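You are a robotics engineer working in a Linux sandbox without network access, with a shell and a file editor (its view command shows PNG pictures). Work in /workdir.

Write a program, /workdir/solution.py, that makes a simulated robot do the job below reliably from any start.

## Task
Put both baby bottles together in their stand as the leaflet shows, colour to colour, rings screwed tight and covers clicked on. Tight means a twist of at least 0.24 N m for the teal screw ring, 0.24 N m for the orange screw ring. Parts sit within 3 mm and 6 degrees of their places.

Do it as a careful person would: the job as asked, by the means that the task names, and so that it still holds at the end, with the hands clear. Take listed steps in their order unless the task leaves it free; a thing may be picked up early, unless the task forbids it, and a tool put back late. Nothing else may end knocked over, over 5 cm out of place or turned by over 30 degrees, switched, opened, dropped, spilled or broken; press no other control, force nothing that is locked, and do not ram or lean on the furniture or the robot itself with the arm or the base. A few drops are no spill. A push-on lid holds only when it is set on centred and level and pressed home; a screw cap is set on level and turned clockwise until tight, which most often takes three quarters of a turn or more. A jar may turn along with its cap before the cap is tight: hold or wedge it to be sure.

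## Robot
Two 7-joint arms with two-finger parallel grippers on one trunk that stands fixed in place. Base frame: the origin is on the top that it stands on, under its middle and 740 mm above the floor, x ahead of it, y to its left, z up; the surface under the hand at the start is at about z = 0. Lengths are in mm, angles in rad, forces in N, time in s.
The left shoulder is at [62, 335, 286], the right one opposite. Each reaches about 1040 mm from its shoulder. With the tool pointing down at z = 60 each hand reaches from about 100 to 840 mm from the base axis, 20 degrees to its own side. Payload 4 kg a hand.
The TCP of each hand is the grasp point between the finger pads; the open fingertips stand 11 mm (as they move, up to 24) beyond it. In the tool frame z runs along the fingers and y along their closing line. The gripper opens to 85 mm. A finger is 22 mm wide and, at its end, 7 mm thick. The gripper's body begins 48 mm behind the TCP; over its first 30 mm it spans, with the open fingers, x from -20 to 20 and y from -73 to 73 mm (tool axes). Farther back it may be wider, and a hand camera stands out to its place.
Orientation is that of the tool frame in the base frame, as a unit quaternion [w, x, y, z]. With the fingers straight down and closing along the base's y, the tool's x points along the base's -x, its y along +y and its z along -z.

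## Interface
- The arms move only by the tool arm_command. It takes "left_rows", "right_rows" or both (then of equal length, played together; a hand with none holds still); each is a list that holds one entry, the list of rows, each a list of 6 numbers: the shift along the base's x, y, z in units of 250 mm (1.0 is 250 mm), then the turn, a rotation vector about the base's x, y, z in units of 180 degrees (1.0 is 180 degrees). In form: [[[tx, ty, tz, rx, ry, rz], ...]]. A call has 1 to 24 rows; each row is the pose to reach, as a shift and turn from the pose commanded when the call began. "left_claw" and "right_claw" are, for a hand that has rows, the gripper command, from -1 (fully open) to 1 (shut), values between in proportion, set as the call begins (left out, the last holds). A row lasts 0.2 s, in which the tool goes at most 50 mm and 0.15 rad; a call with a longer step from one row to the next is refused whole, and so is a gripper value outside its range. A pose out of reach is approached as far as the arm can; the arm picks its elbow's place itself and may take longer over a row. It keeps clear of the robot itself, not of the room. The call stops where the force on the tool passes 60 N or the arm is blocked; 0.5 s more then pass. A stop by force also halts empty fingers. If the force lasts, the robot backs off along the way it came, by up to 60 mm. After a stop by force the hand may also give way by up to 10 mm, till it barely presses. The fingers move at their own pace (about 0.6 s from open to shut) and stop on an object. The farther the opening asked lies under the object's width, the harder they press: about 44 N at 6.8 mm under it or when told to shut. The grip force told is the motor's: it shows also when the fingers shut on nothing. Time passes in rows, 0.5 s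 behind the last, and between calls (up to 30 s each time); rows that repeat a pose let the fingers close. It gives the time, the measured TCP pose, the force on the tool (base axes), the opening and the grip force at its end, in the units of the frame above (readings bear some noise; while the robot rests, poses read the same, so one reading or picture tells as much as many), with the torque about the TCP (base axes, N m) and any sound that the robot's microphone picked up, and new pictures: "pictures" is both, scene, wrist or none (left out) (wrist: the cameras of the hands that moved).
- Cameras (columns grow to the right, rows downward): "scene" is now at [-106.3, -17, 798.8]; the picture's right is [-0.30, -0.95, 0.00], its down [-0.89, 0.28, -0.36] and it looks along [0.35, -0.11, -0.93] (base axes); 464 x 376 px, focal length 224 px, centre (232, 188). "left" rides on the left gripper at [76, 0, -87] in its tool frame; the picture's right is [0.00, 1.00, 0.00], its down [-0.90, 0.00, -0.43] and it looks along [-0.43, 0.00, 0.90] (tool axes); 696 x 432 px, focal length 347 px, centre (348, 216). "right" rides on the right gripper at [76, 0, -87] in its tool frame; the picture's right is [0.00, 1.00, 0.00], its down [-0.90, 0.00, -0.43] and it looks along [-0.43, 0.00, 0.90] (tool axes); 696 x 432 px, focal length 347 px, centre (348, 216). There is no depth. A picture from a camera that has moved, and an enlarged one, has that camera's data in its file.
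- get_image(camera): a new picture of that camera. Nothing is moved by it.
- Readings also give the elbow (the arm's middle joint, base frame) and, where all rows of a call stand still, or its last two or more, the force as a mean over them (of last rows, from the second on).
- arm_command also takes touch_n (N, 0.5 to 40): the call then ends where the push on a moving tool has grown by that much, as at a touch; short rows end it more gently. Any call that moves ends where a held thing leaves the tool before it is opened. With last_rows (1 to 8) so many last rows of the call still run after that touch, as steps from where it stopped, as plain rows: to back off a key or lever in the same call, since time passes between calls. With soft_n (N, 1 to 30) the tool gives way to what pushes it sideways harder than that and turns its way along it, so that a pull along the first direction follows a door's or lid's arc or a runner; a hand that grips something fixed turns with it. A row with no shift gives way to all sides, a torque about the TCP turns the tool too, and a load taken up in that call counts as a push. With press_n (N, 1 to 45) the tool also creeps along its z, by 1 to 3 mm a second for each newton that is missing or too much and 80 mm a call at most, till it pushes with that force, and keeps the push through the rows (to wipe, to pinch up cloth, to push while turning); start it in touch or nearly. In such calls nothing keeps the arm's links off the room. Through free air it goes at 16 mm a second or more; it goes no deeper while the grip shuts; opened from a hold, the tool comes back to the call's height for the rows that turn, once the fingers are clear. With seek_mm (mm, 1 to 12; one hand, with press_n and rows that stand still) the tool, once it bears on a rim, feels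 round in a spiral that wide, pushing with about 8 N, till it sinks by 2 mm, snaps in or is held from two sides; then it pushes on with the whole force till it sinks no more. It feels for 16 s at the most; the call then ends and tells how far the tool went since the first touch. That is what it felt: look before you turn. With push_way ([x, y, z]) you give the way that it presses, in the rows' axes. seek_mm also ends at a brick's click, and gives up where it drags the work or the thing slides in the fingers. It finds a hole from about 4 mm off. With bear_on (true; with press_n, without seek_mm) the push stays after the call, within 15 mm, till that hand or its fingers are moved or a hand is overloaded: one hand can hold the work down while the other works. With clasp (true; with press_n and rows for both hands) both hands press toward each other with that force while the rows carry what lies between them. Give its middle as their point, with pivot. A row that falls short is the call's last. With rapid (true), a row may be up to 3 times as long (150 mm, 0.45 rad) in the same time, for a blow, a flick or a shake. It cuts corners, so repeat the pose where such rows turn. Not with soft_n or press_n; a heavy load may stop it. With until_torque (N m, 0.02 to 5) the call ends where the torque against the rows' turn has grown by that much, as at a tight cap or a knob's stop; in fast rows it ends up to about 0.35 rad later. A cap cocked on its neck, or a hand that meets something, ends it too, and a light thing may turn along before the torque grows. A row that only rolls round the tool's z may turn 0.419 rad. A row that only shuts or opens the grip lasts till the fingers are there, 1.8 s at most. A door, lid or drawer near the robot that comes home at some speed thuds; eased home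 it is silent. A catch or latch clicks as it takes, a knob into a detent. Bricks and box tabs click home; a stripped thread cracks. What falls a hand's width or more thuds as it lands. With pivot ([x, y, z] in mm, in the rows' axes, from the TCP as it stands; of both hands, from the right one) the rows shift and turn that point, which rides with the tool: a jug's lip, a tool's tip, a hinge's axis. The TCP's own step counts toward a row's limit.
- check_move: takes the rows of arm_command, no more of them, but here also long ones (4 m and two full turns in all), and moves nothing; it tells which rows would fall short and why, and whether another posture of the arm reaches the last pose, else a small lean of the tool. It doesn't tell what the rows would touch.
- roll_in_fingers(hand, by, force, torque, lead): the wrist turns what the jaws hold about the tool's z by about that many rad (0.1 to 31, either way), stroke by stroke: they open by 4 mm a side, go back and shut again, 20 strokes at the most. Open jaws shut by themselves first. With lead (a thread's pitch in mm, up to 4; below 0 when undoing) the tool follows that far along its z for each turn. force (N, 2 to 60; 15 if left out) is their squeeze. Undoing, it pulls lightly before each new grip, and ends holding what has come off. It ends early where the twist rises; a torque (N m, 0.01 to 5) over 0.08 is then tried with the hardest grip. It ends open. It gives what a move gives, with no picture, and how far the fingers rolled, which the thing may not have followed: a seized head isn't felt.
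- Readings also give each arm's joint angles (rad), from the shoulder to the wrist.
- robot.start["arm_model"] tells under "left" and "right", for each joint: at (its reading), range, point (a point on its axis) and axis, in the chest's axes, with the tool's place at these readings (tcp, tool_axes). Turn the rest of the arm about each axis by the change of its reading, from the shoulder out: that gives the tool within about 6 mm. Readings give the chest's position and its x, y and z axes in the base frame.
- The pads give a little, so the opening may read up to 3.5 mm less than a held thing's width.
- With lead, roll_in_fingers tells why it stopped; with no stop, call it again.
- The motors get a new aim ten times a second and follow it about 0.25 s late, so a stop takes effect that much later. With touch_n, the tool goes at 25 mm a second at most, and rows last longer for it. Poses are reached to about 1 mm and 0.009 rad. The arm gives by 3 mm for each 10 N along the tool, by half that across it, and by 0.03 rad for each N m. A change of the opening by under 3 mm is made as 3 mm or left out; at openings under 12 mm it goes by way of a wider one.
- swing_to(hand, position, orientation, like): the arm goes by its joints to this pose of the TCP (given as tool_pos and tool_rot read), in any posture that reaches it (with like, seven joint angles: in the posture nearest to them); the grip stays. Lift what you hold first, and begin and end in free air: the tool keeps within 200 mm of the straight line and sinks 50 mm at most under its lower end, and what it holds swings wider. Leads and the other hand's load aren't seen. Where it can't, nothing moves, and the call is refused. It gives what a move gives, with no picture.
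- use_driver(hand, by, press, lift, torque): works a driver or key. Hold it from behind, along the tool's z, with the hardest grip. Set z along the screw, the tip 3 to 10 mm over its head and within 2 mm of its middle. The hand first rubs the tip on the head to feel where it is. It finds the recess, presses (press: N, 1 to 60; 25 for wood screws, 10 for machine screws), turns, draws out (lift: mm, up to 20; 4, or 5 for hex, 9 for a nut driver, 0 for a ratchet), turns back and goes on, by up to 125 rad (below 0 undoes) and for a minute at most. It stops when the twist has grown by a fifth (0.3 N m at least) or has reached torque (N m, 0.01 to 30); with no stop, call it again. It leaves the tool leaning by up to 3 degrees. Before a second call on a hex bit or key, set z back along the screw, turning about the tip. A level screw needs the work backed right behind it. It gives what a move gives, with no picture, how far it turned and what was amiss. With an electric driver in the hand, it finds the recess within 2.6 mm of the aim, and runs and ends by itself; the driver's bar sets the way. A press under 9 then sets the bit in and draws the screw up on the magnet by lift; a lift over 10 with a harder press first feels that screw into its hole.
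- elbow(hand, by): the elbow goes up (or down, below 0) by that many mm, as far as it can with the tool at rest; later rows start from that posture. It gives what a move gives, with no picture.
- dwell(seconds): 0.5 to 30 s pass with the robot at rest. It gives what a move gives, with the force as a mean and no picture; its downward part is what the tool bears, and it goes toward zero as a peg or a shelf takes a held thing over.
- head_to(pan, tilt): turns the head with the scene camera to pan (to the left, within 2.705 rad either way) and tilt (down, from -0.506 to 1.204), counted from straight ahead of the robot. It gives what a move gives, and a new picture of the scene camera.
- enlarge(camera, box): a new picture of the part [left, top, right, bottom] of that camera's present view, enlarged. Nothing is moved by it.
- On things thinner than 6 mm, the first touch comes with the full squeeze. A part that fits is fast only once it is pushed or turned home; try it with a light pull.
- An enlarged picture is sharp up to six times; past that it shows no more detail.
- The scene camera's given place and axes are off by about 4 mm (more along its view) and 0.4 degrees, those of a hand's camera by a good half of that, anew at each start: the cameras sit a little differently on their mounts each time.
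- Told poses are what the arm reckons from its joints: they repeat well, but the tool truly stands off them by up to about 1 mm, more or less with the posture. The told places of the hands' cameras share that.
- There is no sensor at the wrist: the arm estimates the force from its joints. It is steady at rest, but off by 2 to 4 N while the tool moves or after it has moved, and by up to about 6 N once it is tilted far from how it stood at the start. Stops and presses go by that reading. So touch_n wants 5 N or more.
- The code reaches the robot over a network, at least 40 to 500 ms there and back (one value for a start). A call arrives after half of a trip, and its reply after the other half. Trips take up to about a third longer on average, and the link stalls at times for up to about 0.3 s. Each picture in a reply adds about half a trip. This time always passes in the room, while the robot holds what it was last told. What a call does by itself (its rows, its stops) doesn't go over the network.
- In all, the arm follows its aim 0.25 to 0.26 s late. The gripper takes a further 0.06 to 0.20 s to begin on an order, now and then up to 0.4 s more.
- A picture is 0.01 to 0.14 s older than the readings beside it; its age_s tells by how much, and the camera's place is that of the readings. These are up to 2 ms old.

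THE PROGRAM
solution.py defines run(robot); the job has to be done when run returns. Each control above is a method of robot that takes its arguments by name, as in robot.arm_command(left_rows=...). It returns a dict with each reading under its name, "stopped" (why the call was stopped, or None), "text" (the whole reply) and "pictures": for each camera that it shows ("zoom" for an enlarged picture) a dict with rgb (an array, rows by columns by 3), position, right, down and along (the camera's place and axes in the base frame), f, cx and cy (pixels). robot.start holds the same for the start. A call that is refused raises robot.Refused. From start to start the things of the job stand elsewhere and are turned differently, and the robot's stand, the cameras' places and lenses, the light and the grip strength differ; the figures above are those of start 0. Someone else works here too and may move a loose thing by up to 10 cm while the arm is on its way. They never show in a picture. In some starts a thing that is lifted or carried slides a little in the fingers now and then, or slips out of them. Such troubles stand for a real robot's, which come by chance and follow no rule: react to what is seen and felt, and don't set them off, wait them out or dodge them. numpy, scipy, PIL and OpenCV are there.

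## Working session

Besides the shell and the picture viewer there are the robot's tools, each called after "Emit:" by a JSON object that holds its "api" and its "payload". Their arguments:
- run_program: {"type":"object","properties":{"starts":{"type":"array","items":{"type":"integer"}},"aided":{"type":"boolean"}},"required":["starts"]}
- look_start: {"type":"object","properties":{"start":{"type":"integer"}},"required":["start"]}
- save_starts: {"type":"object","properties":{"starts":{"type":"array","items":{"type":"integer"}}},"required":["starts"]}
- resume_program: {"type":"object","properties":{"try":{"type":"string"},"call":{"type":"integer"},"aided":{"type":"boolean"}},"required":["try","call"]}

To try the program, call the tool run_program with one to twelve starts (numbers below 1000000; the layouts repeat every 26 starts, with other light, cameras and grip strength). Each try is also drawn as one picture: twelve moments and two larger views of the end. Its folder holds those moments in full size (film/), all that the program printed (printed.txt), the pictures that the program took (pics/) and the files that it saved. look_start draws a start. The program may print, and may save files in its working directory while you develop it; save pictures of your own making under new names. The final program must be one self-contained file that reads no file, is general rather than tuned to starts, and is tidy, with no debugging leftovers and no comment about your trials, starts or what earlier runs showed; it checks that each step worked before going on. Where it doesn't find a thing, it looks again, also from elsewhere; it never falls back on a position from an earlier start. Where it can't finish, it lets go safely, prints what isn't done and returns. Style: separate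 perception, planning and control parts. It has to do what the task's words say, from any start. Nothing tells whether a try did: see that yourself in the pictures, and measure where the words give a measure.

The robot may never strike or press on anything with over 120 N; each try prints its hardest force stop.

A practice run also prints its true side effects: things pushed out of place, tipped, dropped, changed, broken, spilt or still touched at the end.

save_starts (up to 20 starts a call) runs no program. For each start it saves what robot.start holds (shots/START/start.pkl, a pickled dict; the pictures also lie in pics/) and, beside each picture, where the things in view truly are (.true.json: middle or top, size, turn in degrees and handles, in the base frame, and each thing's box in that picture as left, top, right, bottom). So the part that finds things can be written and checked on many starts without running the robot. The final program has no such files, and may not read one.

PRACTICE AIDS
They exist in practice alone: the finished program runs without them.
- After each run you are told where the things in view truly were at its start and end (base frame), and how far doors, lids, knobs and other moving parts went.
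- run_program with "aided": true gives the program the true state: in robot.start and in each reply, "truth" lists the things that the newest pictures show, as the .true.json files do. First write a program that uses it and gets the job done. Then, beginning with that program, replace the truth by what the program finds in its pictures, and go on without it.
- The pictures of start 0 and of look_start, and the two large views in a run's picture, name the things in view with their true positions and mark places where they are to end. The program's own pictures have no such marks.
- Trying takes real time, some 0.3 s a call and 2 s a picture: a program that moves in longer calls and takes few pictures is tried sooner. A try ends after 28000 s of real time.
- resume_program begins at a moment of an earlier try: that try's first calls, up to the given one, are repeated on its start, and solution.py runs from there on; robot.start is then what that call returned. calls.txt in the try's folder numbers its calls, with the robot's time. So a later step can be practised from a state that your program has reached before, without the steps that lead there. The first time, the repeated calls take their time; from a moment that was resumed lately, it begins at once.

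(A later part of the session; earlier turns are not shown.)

```bash
cd /workdir; cat src/f_job.py
```

```text
# ======================================================================================================================
# The job
# ======================================================================================================================

TIGHT = 0.24  # N m
ATTEMPTS = 6


def aimed(tool, hold, goal):
    """The tool pose, turned as little as need be, that brings a held part's origin and axis to those of the goal."""
    rot = rot_between((tool @ hold)[:3, 2], goal[:3, 2]) @ tool[:3, :3]
    return frame(goal[:3, 3] - rot @ hold[:3, 3], rot)


class Job:
    def __init__(self, robot):
        self.link, self.world = Link(robot), World()
        self.eyes = Eyes(self.world)
        arms = {side: ArmModel(model, robot.start["chest position"]) for side, model in robot.start["arm_model"].items()}
        self.hands = {side: Hand(self.link, side, arm) for side, arm in arms.items()}
        self.planner = Planner(arms, self.world, lambda side: self.hands[side].joints)

    def run(self):
        if self.attempt(self.survey):
            self.assemble()
        for holder in self.world.all("holder"):
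            self.attempt(self.slide_home, holder)
        for hand in self.hands.values():
            self.recover(hand)
            self.attempt(self.park, hand)
        left = [f"the {kind} of the {well} bottle" for kind, well in self.world.open_steps()]
        print("Not done: " + ", ".join(left) if left else "Both bottles are put together.")

    def report(self, text):
        print(f"{self.link.readings['clock']:.0f} s: {text}")

    def attempt(self, action, *arguments):
        try:
            action(*arguments)
            return True
        except Exception as trouble:
            if not isinstance(trouble, Trouble): DEBUG('CRASH', __import__('traceback').format_exc())
            self.report(trouble)
            return False

    def assemble(self):
        tried = []
        while (steps := self.world.open_steps()) and tried.count(steps[0]) < ATTEMPTS:
            tried.append(steps[0])
            if not self.attempt(self.step, *steps[0]):
                self.world.upset = True
                for hand in self.hands.values():
                    self.recover(hand)

    def step(self, kind, well):
        self.search()
        part = next((thing for thing in self.world.mounted(well) if thing.kind == kind), None)
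        if not part or not self.seated(part):
            part = self.bring(kind, well, part)
        if kind == "ring":
            if part.pose[2, 3] > RING_TIGHT + 2:
                self.screw(part)
            self.tighten(part)
        if kind == "cover":
            self.click(part)
        part.done = True
        self.report(f"the {kind} of the {well} bottle is in place")

    # ---- Looking

    def robot_pieces(self, hands=True):
        return MAST_PIECES + [piece for hand in self.hands.values() for piece in hand.arm.pieces(hand.joints)[:None if hands else -4]]

    def look(self, hand):
        """A view from a hand's camera, in which the hand's load is measured anew."""
        view = self.eyes.hand_view(self.link.picture(hand.side), self.robot_pieces(False), hand.side, hand.pose, hand.width)
        if hand.load:
            hand.load.pose = hand.pose @ hand.hold
            if not hand.grips or not self.eyes.in_hand(view, hand.load, hand.pose, hand.width):
                raise Trouble(f"the {hand.load} has slipped in or out of the {hand.side} hand")
            hand.hold = np.linalg.inv(hand.pose) @ hand.load.pose
        return view

    def overview(self):
        """Goes over the table with the head's camera. Gives the things that it shows."""
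        for hand in self.hands.values():
            self.park(hand)
        view = View(self.link.picture("scene"), self.robot_pieces())
        if not self.world.all("stand"):
            self.eyes.room(view)
        tiles = [self.link.picture("scene", window) for window in windows(view, self.world.table)]
        return self.eyes.review(View(mosaic(tiles), view.robot))

    def look_at(self, place):
        lookout = self.planner.lookout(place)
        if lookout:
            self.go(self.hands[lookout[0]], lookout[1])
            self.eyes.review(self.look(self.hands[lookout[0]]))

    def look_round(self, places):
        for place in places:
            if self.world.missing():
                self.attempt(self.look_at, place)

    def sweep(self):
        """Goes over the table with the hands' cameras for as long as anything is missing."""
        places = apply(self.world.table.pose, box((-450, -150, 150, 450), (-260, 0, 260), (0,)))
        for thing in self.world.missing()[:1]:
            self.look_round(sorted(places, key=lambda place: np.linalg.norm(place - thing.middle())))
        if self.world.missing():
            raise Trouble("not found: " + ", ".join(map(str, self.world.missing())))

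    def survey(self):
        self.eyes.room(View(self.link.readings["pictures"]["scene"], self.robot_pieces()))
        self.overview()
        self.sweep()
        for hand in self.hands.values():
            any(self.attempt(self.calibrate, hand, *option) for option in self.planner.roll_overs(hand.side))
        self.search()
        self.look_at(self.world.all("stand")[0].middle())

    def calibrate(self, hand, thing, postures):
        views, tools = [], []
        for q in postures:
            self.go(hand, q)
            views.append(self.look(hand))
            tools.append(hand.pose)
        self.eyes.review(views[0])
        if not self.eyes.calibrate(hand.side, thing, views, tools):
            raise Trouble(f"the {hand.side} camera's views of the {thing} do not agree")

    def search(self):
        """Finds again what is missing. What the head's camera finds is checked from close by."""
        self.look_round([thing.middle() for thing in self.world.missing()])
        sought = self.world.missing()
        if sought:
            glimpsed = [thing for thing in self.overview() if thing in sought]
            for thing in glimpsed:
                self.world.lose(thing)
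            self.look_round([thing.middle() for thing in glimpsed])
            self.sweep()

    def check_stand(self, hand, well):
        """Measures a well and what it holds from where a hand is."""
        if not self.eyes.on_stand(self.look(hand), well):
            raise Trouble(f"the stand or the top of its {well} bottle is not where it was")

    # ---- Moving about

    def travel(self, hand, q):
        space = self.planner.space(hand.side)
        way = space.path(hand.joints, q, hand.balls(), self.planner.rng)
        if not way:
            raise Trouble(f"no free path for the {hand.side} arm")
        for posture in way:
            hand.swing(posture)

    def park(self, hand):
        rest = self.planner.rest(hand.side)
        if np.abs(hand.joints - rest).max() > 0.15:
            self.travel(hand, rest)

    def go(self, hand, q):
        """Travels to a posture once the other arm is out of the way."""
        self.park(self.hands[self.planner.other(hand.side)])
        self.travel(hand, q)

    def clear_way(self, hand, goal, close):
        """Whether the tool can go straight to the goal."""
        space = self.planner.space(hand.side, close=close)
        return np.isfinite(space.track(hand.joints[None], hand.pose[None], goal[None], hand_balls(hand.width))[1][0])

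    def withdraw(self, hand):
        """Takes a hand and its load out from among the things, straight up or back along its fingers."""
        balls = hand.balls()
        rise = min(130, 170 - (apply(hand.pose, balls[:, :3])[:, 2] - balls[:, 3]).min())
        goals = np.array([moved(hand.pose, rise * Z), moved(hand.pose, 0.75 * rise * Z), moved(hand.pose, rise / 2 * Z),
                          backed(hand.pose, 60), moved(hand.pose, rise / 4 * Z)])
        q, miss = hand.arm.follow(np.tile(hand.joints, (len(goals), 1)), goals, 8)
        clear = self.planner.space(hand.side, close=self.world.things).spare(q, hand_balls(hand.width)) > 0
        if rise > 20:
            hand.glide(goals[np.argmax(2 * ((miss < 2) & (hand.arm.room(q) > 0.03)) + clear)], step=15)

    def recover(self, hand):
        """Frees a hand after trouble: what it still holds goes back on the table."""
        for _ in range(3):
            if hand.load and hand.grips:
                self.attempt(self.withdraw, hand)
                self.attempt(self.put_down, hand)
        if hand.load and hand.grips:
            self.attempt(hand.glide, moved(hand.pose, -hand.pose[2, 3] * Z), 10, 6)
        if hand.load or hand.width < 60:
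            if hand.load:
                hand.load.pose = hand.pose @ hand.hold
                self.world.lose(hand.load)
            hand.load = None
            self.attempt(hand.grip, min(85, hand.width + 16))
        self.attempt(self.withdraw, hand)

    # ---- Taking and setting down

    def bring(self, kind, well, part=None):
        """Mounts a part, by way of a handier place on the table if no one grasp will do."""
        for _ in range(6):
            self.search()
            candidates = [part] if part and part.well else self.world.loose(kind, well)
            grasps = [(self.planner.direct(thing, well), thing) for thing in candidates]
            direct = sorted((pair for pair in grasps if pair[0]), key=lambda pair: pair[0].cost)
            grasp, thing = direct[0] if direct else (self.planner.relay(candidates[0], well), candidates[0])
            if not grasp and not self.planner.failed:
                grasp, thing = self.planner.make_room(thing, well) or (None, thing)
            if not grasp:
                self.planner.failed.clear()
                raise Trouble(f"no way to take the {thing}")
            hand = self.hands[grasp.side]
            if self.take(hand, thing, grasp):
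                if direct and self.mount(hand, well):
                    return thing
                self.put_down(hand, well)
        raise Trouble(f"the {kind} has not reached its place yet")

    def take(self, hand, part, grasp):
        """Grips and lifts a part. Gives False, with nothing touched, if it is not as the grasp was planned for."""
        planned = part.pose @ grasp.tool
        self.planner.failed.add(grasp.key)
        hand.grip(grasp.opening)
        self.go(hand, grasp.posture)
        for stand_off in (HOVER / 2, 0):
            view = self.look(hand)
            seen = part in self.eyes.review(view) or (part.well and self.eyes.set_on(view, part))
            tool = part.pose @ grasp.tool
            if not seen or np.abs(tool - planned)[:3, :3].max() > 0.3 or distance(tool, planned) > (30 if stand_off else 8):
                if seen:
                    self.planner.failed.discard(grasp.key)
                hand.glide(backed(hand.pose, 0 if stand_off else HOVER / 2))
                return False
            if not self.clear_way(hand, tool, [part] + self.world.mounted(part.well or "")):
                raise Trouble(f"the way to the {part} is not clear")
            planned = tool
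            if hand.glide(backed(tool, stand_off), step=20 if stand_off else 5, touch=None if stand_off else 9):
                raise Trouble(f"the hand met something on its way to the {part}")
        hand.settle(tool)
        if grasp.shove is not None:
            part.home = part.pose[:3, 3]
            hand.grip(grasp.squeeze)
            hand.glide(moved(tool, grasp.shove), step=4, touch=9)
            hand.grip(grasp.opening)
            part.pose, part.doubt = moved(part.pose, (hand.pose - tool)[:3, 3] * (1, 1, 0)), UNKNOWN
            hand.glide(backed(hand.pose, HOVER), step=15)
            self.eyes.review(self.look(hand))
            return False
        hand.grip(grasp.squeeze)
        if not hand.grips:
            raise Trouble(f"the fingers missed the {part}")
        hand.load, hand.hold, part.well = part, grasp.hold, None
        self.world.things.remove(part)
        self.planner.failed.discard(grasp.key)
        hand.glide(moved(hand.pose, grasp.lift * Z), step=15)
        self.look(hand)
        return True

    def mount(self, hand, well):
        """Sets the held part on its bottle. Gives False, still holding it, if it cannot be done with this hold."""
        part, entry = hand.load, FITTINGS[hand.load.kind].entry

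        def aim(height):
            """The tool pose that holds the part so high over its seat, or no lower than where it is let go."""
            seat = self.world.seat(part.kind, well)
            lowest = distance(release_pose(seat, part.kind, hand.hold), seat)
            return aimed(hand.pose, hand.hold, moved(seat, max(height, lowest) * Z))

        for _ in range(3):
            tools, costs, looks = self.planner.mountings(hand.side, part, hand.hold, well)
            if not len(tools):
                return False
            best = np.argmin(costs + self.planner.effort(hand.side, looks))
            self.go(hand, looks[best])
            self.check_stand(hand, well)
            if distance(aim(0), tools[best]) < 25 and self.clear_way(hand, aim(entry + 12), self.world.mounted(well)):
                break
        else:
            return False
        if not any(self.lower(hand, well, aim) for _ in range(2)):
            return False
        self.let_go(hand)
        part.pose, part.well, part.doubt = self.world.seat(part.kind, well), well, 1.5**2 * np.eye(2)
        hand.glide(moved(hand.pose, 35 * Z), step=15)
        if not self.eyes.set_on(self.look(hand), part):
            self.world.lose(part)
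        hand.glide(moved(hand.pose, 25 * Z), step=20)
        if not self.seated(part):
            raise Trouble(f"the {part} does not sit right")
        return True

    def lower(self, hand, well, aim):
        """Lowers the held part onto its seat, with looks on the way. Where it is blocked, lifts it and gives False."""
        part, fit = hand.load, FITTINGS[hand.load.kind]

        def sinks():
            hand.glide(moved(aim(0), -0.7 * Z), step=5 if part.kind == "vent" else 3, touch=6)
            DEBUG('lower', part, (hand.pose - aim(0))[:3, 3].round(1), hand.reading('ft_force'), hand.width, hand.reading('grip_force'))
            return hand.pose[2, 3] < aim(0)[2, 3] + 4

        for height in (fit.entry + 12, min(fit.entry + 6, 24))[:1 if part.kind == "vent" else 2]:
            if hand.glide(aim(height), step=15 if height > fit.entry else 5, touch=9 if height < fit.entry else None):
                break
            self.check_stand(hand, well)
            hand.settle(aim(height))
        else:
            if sinks():
                return True
            if part.kind in SOFT and hand.pose[2, 3] < aim(14)[2, 3]:
                hand.grip(fit.width - 0.6)  # squeezed out of round, it jams
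                if sinks():
                    return True
                hand.grip(fit.squeeze)
        hand.glide(moved(hand.pose, (aim(fit.entry + 12) - hand.pose)[2, 3] * Z), step=10)
        return False

    def put_down(self, hand, well=None):
        part = hand.load
        found = self.planner.set_down(hand.side, part, hand.hold, well) or self.planner.set_down(hand.side, part, hand.hold)
        if not found:
            raise Trouble(f"no place to set the {part} down")
        tool, posture = found
        goal = tool @ hand.hold
        self.go(hand, posture)
        self.eyes.review(self.look(hand))
        tool = aimed(hand.pose, hand.hold, goal)
        hand.glide(moved(tool, 42 * Z))
        if not self.clear_way(hand, moved(tool, 3 * Z), []):
            raise Trouble(f"the place for the {part} is not clear")
        hand.glide(tool, step=5, touch=6)
        self.let_go(hand)
        part.pose, part.doubt = resting(part.kind, part.pose), UNKNOWN
        hand.glide(moved(hand.pose, 42 * Z), step=15)
        hand.glide(backed(hand.pose, HOVER))
        self.eyes.review(self.look(hand))

    def slide_home(self, thing):
        grasp = thing.home is not None and self.planner.slide(thing, thing.home - thing.pose[:3, 3])
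        if grasp:
            self.take(self.hands[grasp.side], thing, grasp)

    def let_go(self, hand):
        hand.load.pose = hand.pose @ hand.hold
        hand.grip(max(hand.width, FITTINGS[hand.load.kind].width) + 14)
        self.world.things.append(hand.load)
        hand.load = None

    def seated(self, part):
        """Whether a part, as last seen, sits on what lies under it."""
        if not part.well:
            return False
        under = [thing for thing in self.world.mounted(part.well) if ORDER.index(thing.kind) < ORDER.index(part.kind)]
        centre = under[-1].pose[:3, 3] if under else self.world.well_place(part.well)
        height = part.pose[2, 3] - FITTINGS[part.kind].seat
        return np.linalg.norm((part.middle() - centre)[:2]) < 4 and tilt_of(part.pose) < 0.12 and -8 < height < 4

    # ---- Screwing and clicking

    def come_over(self, part, height, width, opening):
        """Brings a hand straight above a mounted part. Gives the hand and its pose with the fingertips at the height."""
        for _ in range(3):
            options = self.planner.from_above(part, height, width, opening)[:30]
            if not options:
                break
            if part.kind == "ring":
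                rolls = [sum(self.planner.free_roll(side, q, part.well)) for side, _, q in options]
                options = [option for option, roll in zip(options, rolls) if roll > 0.8 * max(rolls)]
            side, tool, q = options[0]
            hand = self.hands[side]
            hand.grip(max(opening, 64))
            self.go(hand, q)
            self.check_stand(hand, part.well)
            goal = frame(part.pose[:3, 3]) @ pinch(height, width, 0)
            if distance(goal, tool) < 15:
                return hand, frame(goal[:3, 3], tool[:3, :3])
        raise Trouble(f"no hand can come over the {part}")

    def roll(self, hand, angle, place):
        """Turns an open hand clockwise about the vertical, and brings it upright to the place."""
        heading = np.arctan2(-hand.pose[1, 0], -hand.pose[0, 0])
        for share in np.linspace(0, 1, int(abs(angle) / 2.8) + 2)[1:]:
            hand.glide(frame(place) @ turn(Z, heading - share * angle) @ DOWN)

    def screw(self, ring):
        """Runs a ring down its thread, stroke by stroke, with the fingertips pressing on its ledge."""
        hand, tool = self.come_over(ring, RING_LEDGE, 48.4, 64)
        if hand.glide(moved(tool, 4 * Z), step=5, touch=9):
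            raise Trouble("the hand met something on its way to the ring")
        place, tight = tool[:3, 3], tool[2, 3] + RING_TIGHT - ring.pose[2, 3]
        record = [(0.0, place[2])]  # the angle turned and the tool's height

        def home():
            turned, height = record[-1]
            earlier = [before for angle, before in record[1:] if angle < turned - 1.6]
            return turned > 18 or (earlier and earlier[-1] - height < 0.5 and height < tight + 1.5)

        while not home():
            back, forth = self.planner.free_roll(hand.side, hand.joints, ring.well)
            if back + forth < 0.5:
                raise Trouble("no room to turn the ring")
            self.roll(hand, -back, place + 4 * Z)
            self.roll(hand, 0, place + 1.5 * Z)
            hand.grip(0)
            if not 44 < hand.width < 56:
                raise Trouble("the fingers missed the ring")
            stopped, count = hand.press(10), int(back + forth) + 1
            for _ in range(count):
                if not stopped and not home():
                    stopped = hand.screw((back + forth) / count, 10 if record[-1][0] < 2.5 else 20, place)
                    record.append((record[-1][0] + (back + forth) / count, hand.pose[2, 3]))
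            place = np.r_[place[:2], hand.pose[2, 3]]
            hand.grip(62)
            hand.ease_off(20)
            DEBUG('stroke', np.round(record[-7:], 1).tolist(), round(tight, 1))
            if stopped:
                raise Trouble(stopped)
        self.roll(hand, 0, place + 50 * Z)
        ring.pose = frame([*ring.pose[:2, 3], RING_TIGHT + max(0, place[2] - tight)])
        if ring.pose[2, 3] > RING_TIGHT + 2:
            raise Trouble(f"the {ring} has not run down its thread")

    @contextmanager
    def around(self, reach, thing):
        """Has a hand stand open round a mounted thing, and takes it out again afterwards."""
        hand, before = self.hands[reach.side], thing.pose[:3, 3]
        hand.grip(70)
        self.travel(hand, reach.outside)
        self.check_stand(hand, thing.well)
        if np.linalg.norm(thing.pose[:3, 3] - before) > 10:
            raise Trouble("the stand has been moved")
        far, near, tool = moved(np.array(reach.poses), (thing.pose[:3, 3] - before) * (1, 1, 0))
        try:
            hand.glide(near, step=20)
            if hand.glide(tool, step=5, touch=9):
                raise Trouble(f"the hand met something on its way to the {thing}")
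            hand.settle(tool)
            yield hand
        finally:
            hand.grip(70)
            hand.glide(near, step=15)
            hand.glide(far)
            self.park(hand)

    def tighten(self, ring):
        """Twists a ring while the other hand holds the bottle and measures the twist."""
        bottle = self.world.mounted(ring.well)[0]
        reaches = self.planner.twisting(bottle, ring)
        if not reaches:
            raise Trouble(f"no way to hold the {bottle} and twist its ring")
        self.park(self.hands[reaches[1].side])
        with self.around(reaches[0], bottle) as holder:
            holder.grip(30)
            with self.around(reaches[1], ring) as turner:
                start, idle = turner.pose, holder.torque(8)
                for stroke in range(12):
                    turner.grip(0)
                    if not (holder.grips and turner.grips):
                        raise Trouble(f"the hands missed the {bottle} or its ring")
                    for _ in range(4):
                        if turner.twist(SWEEP / 4, ring.pose[:3, 3]) or holder.torque(3) - idle > 2.2 * TIGHT:
                            break
                    twist = holder.torque(8) - idle
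                    DEBUG('twist', round(twist, 2), round(idle, 2), holder.reading('torque'), turner.reading('torque'), holder.reading('grip_force'), turner.reading('grip_force'), holder.width, turner.width)
                    if twist > (1.7 if stroke < 4 else 1.3) * TIGHT:
                        return self.report(f"the {ring} took a twist of {twist:.2f} N m")
                    turner.grip(66)
                    turner.settle(start)
        ring.pose = moved(ring.pose, 3 * Z)
        raise Trouble(f"the {ring} took only {twist:.2f} N m")

    def click(self, cover):
        """Presses a cover home with the shut fingers."""
        hand, tool = self.come_over(cover, 47, 0, 0)
        hand.grip(0)
        hand.glide(moved(tool, 10 * Z), step=20)
        hand.glide(moved(tool, -5 * Z), step=3, touch=6)
        hand.press(25, rows=8)
        top = hand.pose[2, 3] - finger_tip(0)
        hand.ease_off(25)
        hand.glide(moved(tool, 50 * Z))
        DEBUG('click', top, self.link.heard)
        if top > FITTINGS["cover"].seat + 47 + 1.5:
            cover.pose = frame([*cover.pose[:2, 3], top - 47])
            raise Trouble(f"the {cover} has not clicked home")


def run(robot):
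    Job(robot).run()
```

```bash
cd /workdir; sed -n 1,270p src/c_perception.py
```

```text
# ======================================================================================================================
# Perception: the shapes are fitted to the edges in the pictures
# ======================================================================================================================

OPPONENT = np.array([[1 / 3, 1, 0], [1 / 3, -1, -1], [1 / 3, 0, 1]])  # brightness, red over green, blue over green
BRIGHT = np.array([1.6, 0, 0])
GREENNESS = (0.03, -1, -1)  # sets a teat off from wood, grey and blue alike, also in the shade
CONTRASTS = {  # of each thing to the table top, in those three channels
    ("bottle", None): (0.25, -0.12, 0.1), ("vent", None): (0.2, -0.58, 0.54), ("teat", None): (0.45, -0.14, -0.08),
    ("ring", "teal"): (0.1, -0.78, 0.25), ("ring", "orange"): (0.1, 0.23, -0.5), ("stand", None): (0.0, -0.22, 0.21),
    ("cover", "teal"): (0.23, -0.48, 0.21), ("cover", "orange"): (0.22, 0.055, -0.1), ("holder", None): (0.8, -0.17, 0.13),
    ("table", None): (-0.2, 0.18, -0.08),
}
CIRCLES = {  # bright edges on the upper face: radius (below 0 round a hole), height, x, and how far they show in colour
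    "bottle": [(20, 106.3, 0, 0), (-17.9, 106.3, 0, 0)],
    "stand": [(radius, 34, x, 0) for radius in (32.5, -29.6) for x in WELLS.values()],
    "ring": [(-14.9, 20.4, 0, 1)],
}

BLUR = 0.6  # by how much an edge may stand off from the model's
SUNK = {"bottle": 37, "vent": RIM - 1}  # the heights up to which mounted parts are inside of others

# How far a fit may move a thing: along and about the axes of a pivot.
ON_TABLE = (15, 15, 0.05, 0.001, 0.001, 0.3)
LEVEL = (10, 10, 0.02, 0.001, 0.001, 0.001)
UPRIGHT = (10, 10, 10, 0.001, 0.001, 0.001)
ANY_WAY = (5, 5, 5, 0.02, 0.02, 0.001)


class View:
    """A picture with its camera."""

    def __init__(self, picture, robot=(), correction=ORIGIN):
        self.eye = np.array(picture["position"]) + correction
        self.axes = Rotation.from_matrix(np.c_[picture["right"], picture["down"], picture["along"]]).as_matrix()
        self.f, self.centre = picture["f"], np.array([picture["cx"], picture["cy"]]) - 0.5
        self.rgb = cv2.GaussianBlur(picture["rgb"].astype(np.float32), (0, 0), 0.7)
        self.colour = cv2.transform(np.log(self.rgb + 12), OPPONENT.T)
        self.level = cv2.GaussianBlur(self.rgb, (0, 0), 5)
        self.robot = list(robot)  # convex pieces that hide what is behind them
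        self.held = []  # convex pieces that are in front of all else

    def project(self, points):
        local = (points - self.eye) @ self.axes
        return np.clip(self.centre + self.f * local[..., :2] / np.maximum(local[..., 2:], 1), -30000, 30000)

    def depth(self, points):
        return (points - self.eye) @ self.axes[:, 2]

    def covered(self, pieces, margin=0):
        """A mask of the outlines of convex pieces."""
        mask = np.zeros(self.rgb.shape[:2], np.uint8)
        for piece in pieces:
            if self.depth(piece).max() > 10:
                hull = cv2.convexHull(self.project(piece).round().astype(np.int32))
                cv2.fillConvexPoly(mask, hull, 1)
                cv2.polylines(mask, [hull], True, 1, 2 * margin + 1)
        return mask

    def free(self, things=(), before=None):
        """A mask of what neither the robot nor the things hide; of these only what is nearer than a point counts."""
        pieces = self.robot + [piece for thing in things for piece in thing.pieces()]
        if before is not None:
            pieces = [piece for piece in pieces if self.range(piece.mean(axis=0)) < self.range(before)]
        return 1 - self.covered(self.held + pieces, 2)

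    def frames(self, thing):
        """Whether a thing is wholly in front of the camera and some of it in the picture."""
        return self.depth(np.concatenate(thing.pieces())).min() > 15 and self.covered(thing.pieces()).sum() > 100

    def range(self, point):
        return np.linalg.norm(point - self.eye)

    def read(self, image, pixels):
        """The values of an image at the pixels, which are 0 outside of it."""
        grid = pixels.astype(np.float32).reshape(len(pixels), -1, 2)
        return cv2.remap(image, grid, None, cv2.INTER_LINEAR).reshape(pixels.shape[:-1] + image.shape[2:])


def mosaic(tiles):
    """Joins enlarged pictures of one view."""
    f = tiles[0]["f"]
    scales = [f / tile["f"] for tile in tiles]
    corners = np.array([-scale * np.array([tile["cx"], tile["cy"]]) for tile, scale in zip(tiles, scales)])
    origin = corners.min(axis=0)
    size = (corners.max(axis=0) - origin + tiles[0]["rgb"].shape[1::-1]).astype(int)
    rgb = np.zeros((size[1], size[0], 3), np.uint8)
    for tile, scale, corner in zip(tiles, scales, corners):
        warp = np.c_[scale * np.eye(2), corner - origin + (scale - 1) / 2]
        cv2.warpAffine(tile["rgb"], warp, tuple(size), rgb, borderMode=cv2.BORDER_TRANSPARENT)
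    return {**tiles[0], "rgb": rgb, "cx": -origin[0], "cy": -origin[1]}


def windows(view, table):
    """The parts of the picture that, enlarged, show the table in enough detail."""
    mask = view.covered([np.r_[piece, piece + 60 * Z] for piece in table.pieces()])
    left, top, width, height = cv2.boundingRect(mask)
    size = (np.array(mask.shape[::-1]) * view.f / 680).astype(int)
    xs, ys = (np.linspace(start, start + max(0, span - step), int(span / (step - 2)) + 1).astype(int)
              for start, span, step in zip((left, top), (width, height), size))
    return [(x, y, x + size[0], y + size[1]) for x in xs for y in ys if mask[y:y + size[1], x:x + size[0]].mean() > 0.02]


def contrast(thing):
    return np.array(CONTRASTS.get((thing.kind, thing.colour)) or CONTRASTS[thing.kind, None])


def tint(thing):
    """The weights that make a change of colour 1 if it is the thing's contrast."""
    weights = np.array(GREENNESS) if thing.kind == "teat" else contrast(thing) / np.square([0.35, 0.06, 0.06])
    return weights / (weights @ contrast(thing))


class Outline:
    """Points on the edges that a thing shows, with their normals in the picture and the change of colour across them."""

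    def __init__(self, view, thing):
        self.view, pieces = view, thing.pieces()
        spacing = np.linalg.norm(np.ptp(np.concatenate(pieces), axis=0)) / 45
        loops = [piece[cv2.convexHull(view.project(piece).astype(np.float32), returnPoints=False)[:, 0]] for piece in pieces]
        hulls = [self.sides(loop) for loop in loops]
        found = []
        for loop, hull in zip(loops, hulls):
            points, normals = self.walk(loop, spacing)
            outer = np.ones(len(points), bool)
            for inward, offsets in (other for other in hulls if other is not hull):
                outer &= (view.project(points) @ inward.T - offsets).max(axis=1) > 0.7
            found.append((points[outer], normals[outer], np.tile(tint(thing), (outer.sum(), 1))))
        outer = sum(len(points) for points, _, _ in found)
        for radius, height, x, share in CIRCLES.get(thing.kind, ()):
            loop = apply(thing.pose, circle(abs(radius), height, x))
            if unit(view.eye - loop[0]) @ thing.pose[:3, 2] > 0.25:
                points, normals = self.walk(loop[::-1], spacing)
                found.append((points, normals * np.sign(radius), np.tile(share * tint(thing) + BRIGHT, (len(points), 1))))
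        points, normals, tints = (np.concatenate(column) for column in zip(*found))
        bare = points[:, 2] > (SUNK.get(thing.kind, 0) if thing.well else -np.inf)
        self.points, self.normals, self.tints = points[bare], normals[bare], tints[bare]
        blur = np.where((np.flatnonzero(bare) < outer) & (thing.kind == "bottle"), 3.0, BLUR)
        self.halves = np.maximum(1.1, blur * view.f / view.range(thing.middle()))

    def sides(self, loop):
        """The outward normals and the offsets of a convex loop's sides in the picture."""
        pixels = self.view.project(loop)
        normals = unit((np.roll(pixels, -1, axis=0) - pixels) @ [[0, -1], [1, 0]])
        return normals, (normals * pixels).sum(axis=1)

    def walk(self, loop, spacing):
        steps = np.roll(loop, -1, axis=0) - loop
        lengths = np.linalg.norm(np.cross(steps, unit(loop - self.view.eye)), axis=1)
        ends = np.cumsum(lengths)
        at = np.arange(spacing / 2, ends[-1], spacing)
        side = np.searchsorted(ends, at)
        return loop[side] + steps[side] * (1 - (ends[side] - at) / lengths[side])[:, None], self.sides(loop)[0][side]

    def steps(self, pixels, half=0.0):
        """How strongly the colour changes as it should, across the edges at pixels of the shape (points, places, 2)."""
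        across = (np.maximum(half, self.halves)[:, None] * self.normals)[:, None]
        change = self.view.read(self.view.rgb, pixels - across) - self.view.read(self.view.rgb, pixels + across)
        change /= self.view.read(self.view.level, pixels) + 12
        return np.maximum(np.einsum("npc,nc->np", change, self.tints @ OPPONENT.T), 0)


@dataclass
class Match:
    pose: np.ndarray
    score: float  # the share of the edges in sight that the picture bears out
    shown: float  # the share of the edges that are in sight

    def holds(self):
        return self.shown > 0.25 and self.score > 0.46 + 0.2 * max(0, 1 - self.shown / 0.6)

    def fails(self):
        return self.shown > 0.5 and not self.holds()

    def worth(self):
        return self.score * min(1, self.shown + 0.35)


def in_sight(view, free, pixels):
    inside = np.all((pixels > 2) & (pixels < np.array(free.shape[::-1]) - 3), axis=-1)
    return inside & (view.read(free, pixels) > 0)


def scan(view, thing, free, shifts):
    """The best matches of a thing on a grid of shifts."""
    outline, flat = Outline(view, thing), shifts.reshape(-1, 3)
    pixels = view.project(outline.points[:, None] + flat)
    half = 0.6 * np.linalg.norm(flat[1] - flat[0]) * view.f / view.range(thing.middle())
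    sight = in_sight(view, free, pixels)
    sums = (np.minimum(outline.steps(pixels, half) / 0.6, 1) * sight).sum(axis=0)
    scores = sums / (sight.sum(axis=0) + 0.15 * len(sight)) - 0.03 * np.linalg.norm(flat, axis=1) / np.abs(flat).max()
    peaks = np.flatnonzero(scores == ndimage.maximum_filter(scores.reshape(shifts.shape[:2]), 3).ravel())
    return [Match(moved(thing.pose, flat[i]), scores[i], sight[:, i].mean()) for i in peaks[np.argsort(-scores[peaks])[:3]]]


def fit(view, thing, free, slack, pivot=None):
    """Draws a thing onto the edges next to its own."""
    pivot = frame(thing.middle()) if pivot is None else pivot
    local, change, offsets = np.linalg.inv(pivot) @ thing.pose, np.zeros(6), np.arange(-8.0, 9)
    prior = 1 / np.square(slack)
    for spread in (3.5, 2.5, 2, 1.5, 1.2, 1.2, 1.2, 0):
        pose = pivot @ frame(change[:3], Rotation.from_rotvec(change[3:]).as_matrix()) @ local
        outline = Outline(view, replace(thing, pose=pose))
        pixels = view.project(outline.points)
        sight = in_sight(view, free, pixels)
        steps = outline.steps(pixels[:, None] + offsets[:, None] * outline.normals[:, None]) * sight[:, None]
        if not spread or sight.sum() < 8:
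            return Match(pose, np.minimum(steps[:, 8] / 0.35, 1).sum() / max(8, sight.sum()), sight.mean())
        votes = steps**2 * np.exp(-offsets**2 / (2 * spread**2))
        misses = votes @ offsets / (votes.sum(axis=1) + 1e-6)
        weights = np.minimum(votes.sum(axis=1) / 0.2, 1) / (1 + (misses / spread)**2) * 150 / len(pixels)
        rays = np.c_[outline.normals, -((pixels - view.centre) * outline.normals).sum(axis=1) / view.f]
        pulls = (rays * view.f / np.maximum(view.depth(outline.points), 1)[:, None]) @ view.axes.T @ pivot[:3, :3]
        arms = (outline.points - pivot[:3, 3]) @ pivot[:3, :3] - change[:3]
        jac = np.c_[pulls, np.cross(arms, pulls)]
        change += np.linalg.solve((jac.T * weights) @ jac + np.diag(prior), jac.T @ (weights * misses) - prior * change)


def locate(view, thing, free, poses, reach, slack, pivot=None):
    """The best match of a thing near one of the poses. It is sought within reach, level or in the pivot's x-z plane."""
    pixel = view.range(Thing(thing.kind, poses[0]).middle()) / view.f
    poses = [pose for pose in poses if view.frames(Thing(thing.kind, pose))]
    while poses and reach > 2.2 * pixel:
        step = max(reach / 7.01, min(1.5 * pixel, reach / 2.01))
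        shifts = plane_grid(ORIGIN, reach, step)
        shifts = shifts if pivot is None else shifts[..., [0, 2, 1]] @ pivot[:3, :3].T
        rough = [match for pose in poses for match in scan(view, replace(thing, pose=pose), free, shifts)]
        rough = sorted(rough, key=Match.worth, reverse=True)[:4]
        poses, reach = [match.pose for match in rough if match.worth() >= 0.8 * rough[0].worth()], step
    return max((fit(view, replace(thing, pose=pose), free, slack, pivot) for pose in poses), key=Match.worth,
               default=Match(thing.pose, 0, 0))


def plane_grid(centre, half, step):
    ticks = step * np.arange(-(half // step), half // step + 1)
    x, y = np.meshgrid(centre[0] + ticks, centre[1] + ticks)
    return np.stack([x, y, np.zeros_like(x)], axis=-1)


def wood_votes(view):
    """An image that is 1 where the picture has the colour of the table top, -1 where not, and 0 where it is hidden."""
    red, free = np.log((view.rgb[..., 0] + 1) / (view.rgb[..., 1] + 1)), view.free()
    pixels = view.project(plane_grid((300, 0), 250, 10))
    wood, room = np.median(view.read(red, pixels)[view.read(free, pixels) > 0]), np.percentile(red, 45)
    return np.where(red > (wood + room) / 2, 1, -1).astype(np.float32) * free


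def find_table(view, votes):
    """The table, with x along its length."""
    def best(angles, step):
        found = []
        for angle in angles:
            pose = turn(Z, angle)
            grid = apply(pose, plane_grid(450 * pose[0, :3], 1100, step))
            weighted = view.read(votes, view.project(grid)) / np.maximum(view.depth(grid) / 1000, 0.5)**3
            size = (round(TABLE[0] / step), round(TABLE[1] / step))
            sums = cv2.boxFilter(weighted, -1, size, borderType=cv2.BORDER_CONSTANT)
            found.append((sums.max(), angle, frame(grid.reshape(-1, 3)[np.argmax(sums)]) @ pose))
        return max(found, key=lambda option: option[0])[1:]

    angle, _ = best(np.radians(np.arange(0, 180, 5)), 20)
    return Thing("table", best(angle + np.radians(np.arange(-4, 4.1, 0.5)), 5)[1])


def find_leaflet(view, votes, table):
    """The leaflet, where it best explains what covers the table top."""
    gains = np.where(votes > 0, -1, -votes * view.covered(table.pieces()))

    def gain(place):
        leaflet = Thing("leaflet", table.pose @ frame([*place[:2], 0]) @ turn(Z, place[2] + np.pi * (place[1] < 0)))
```

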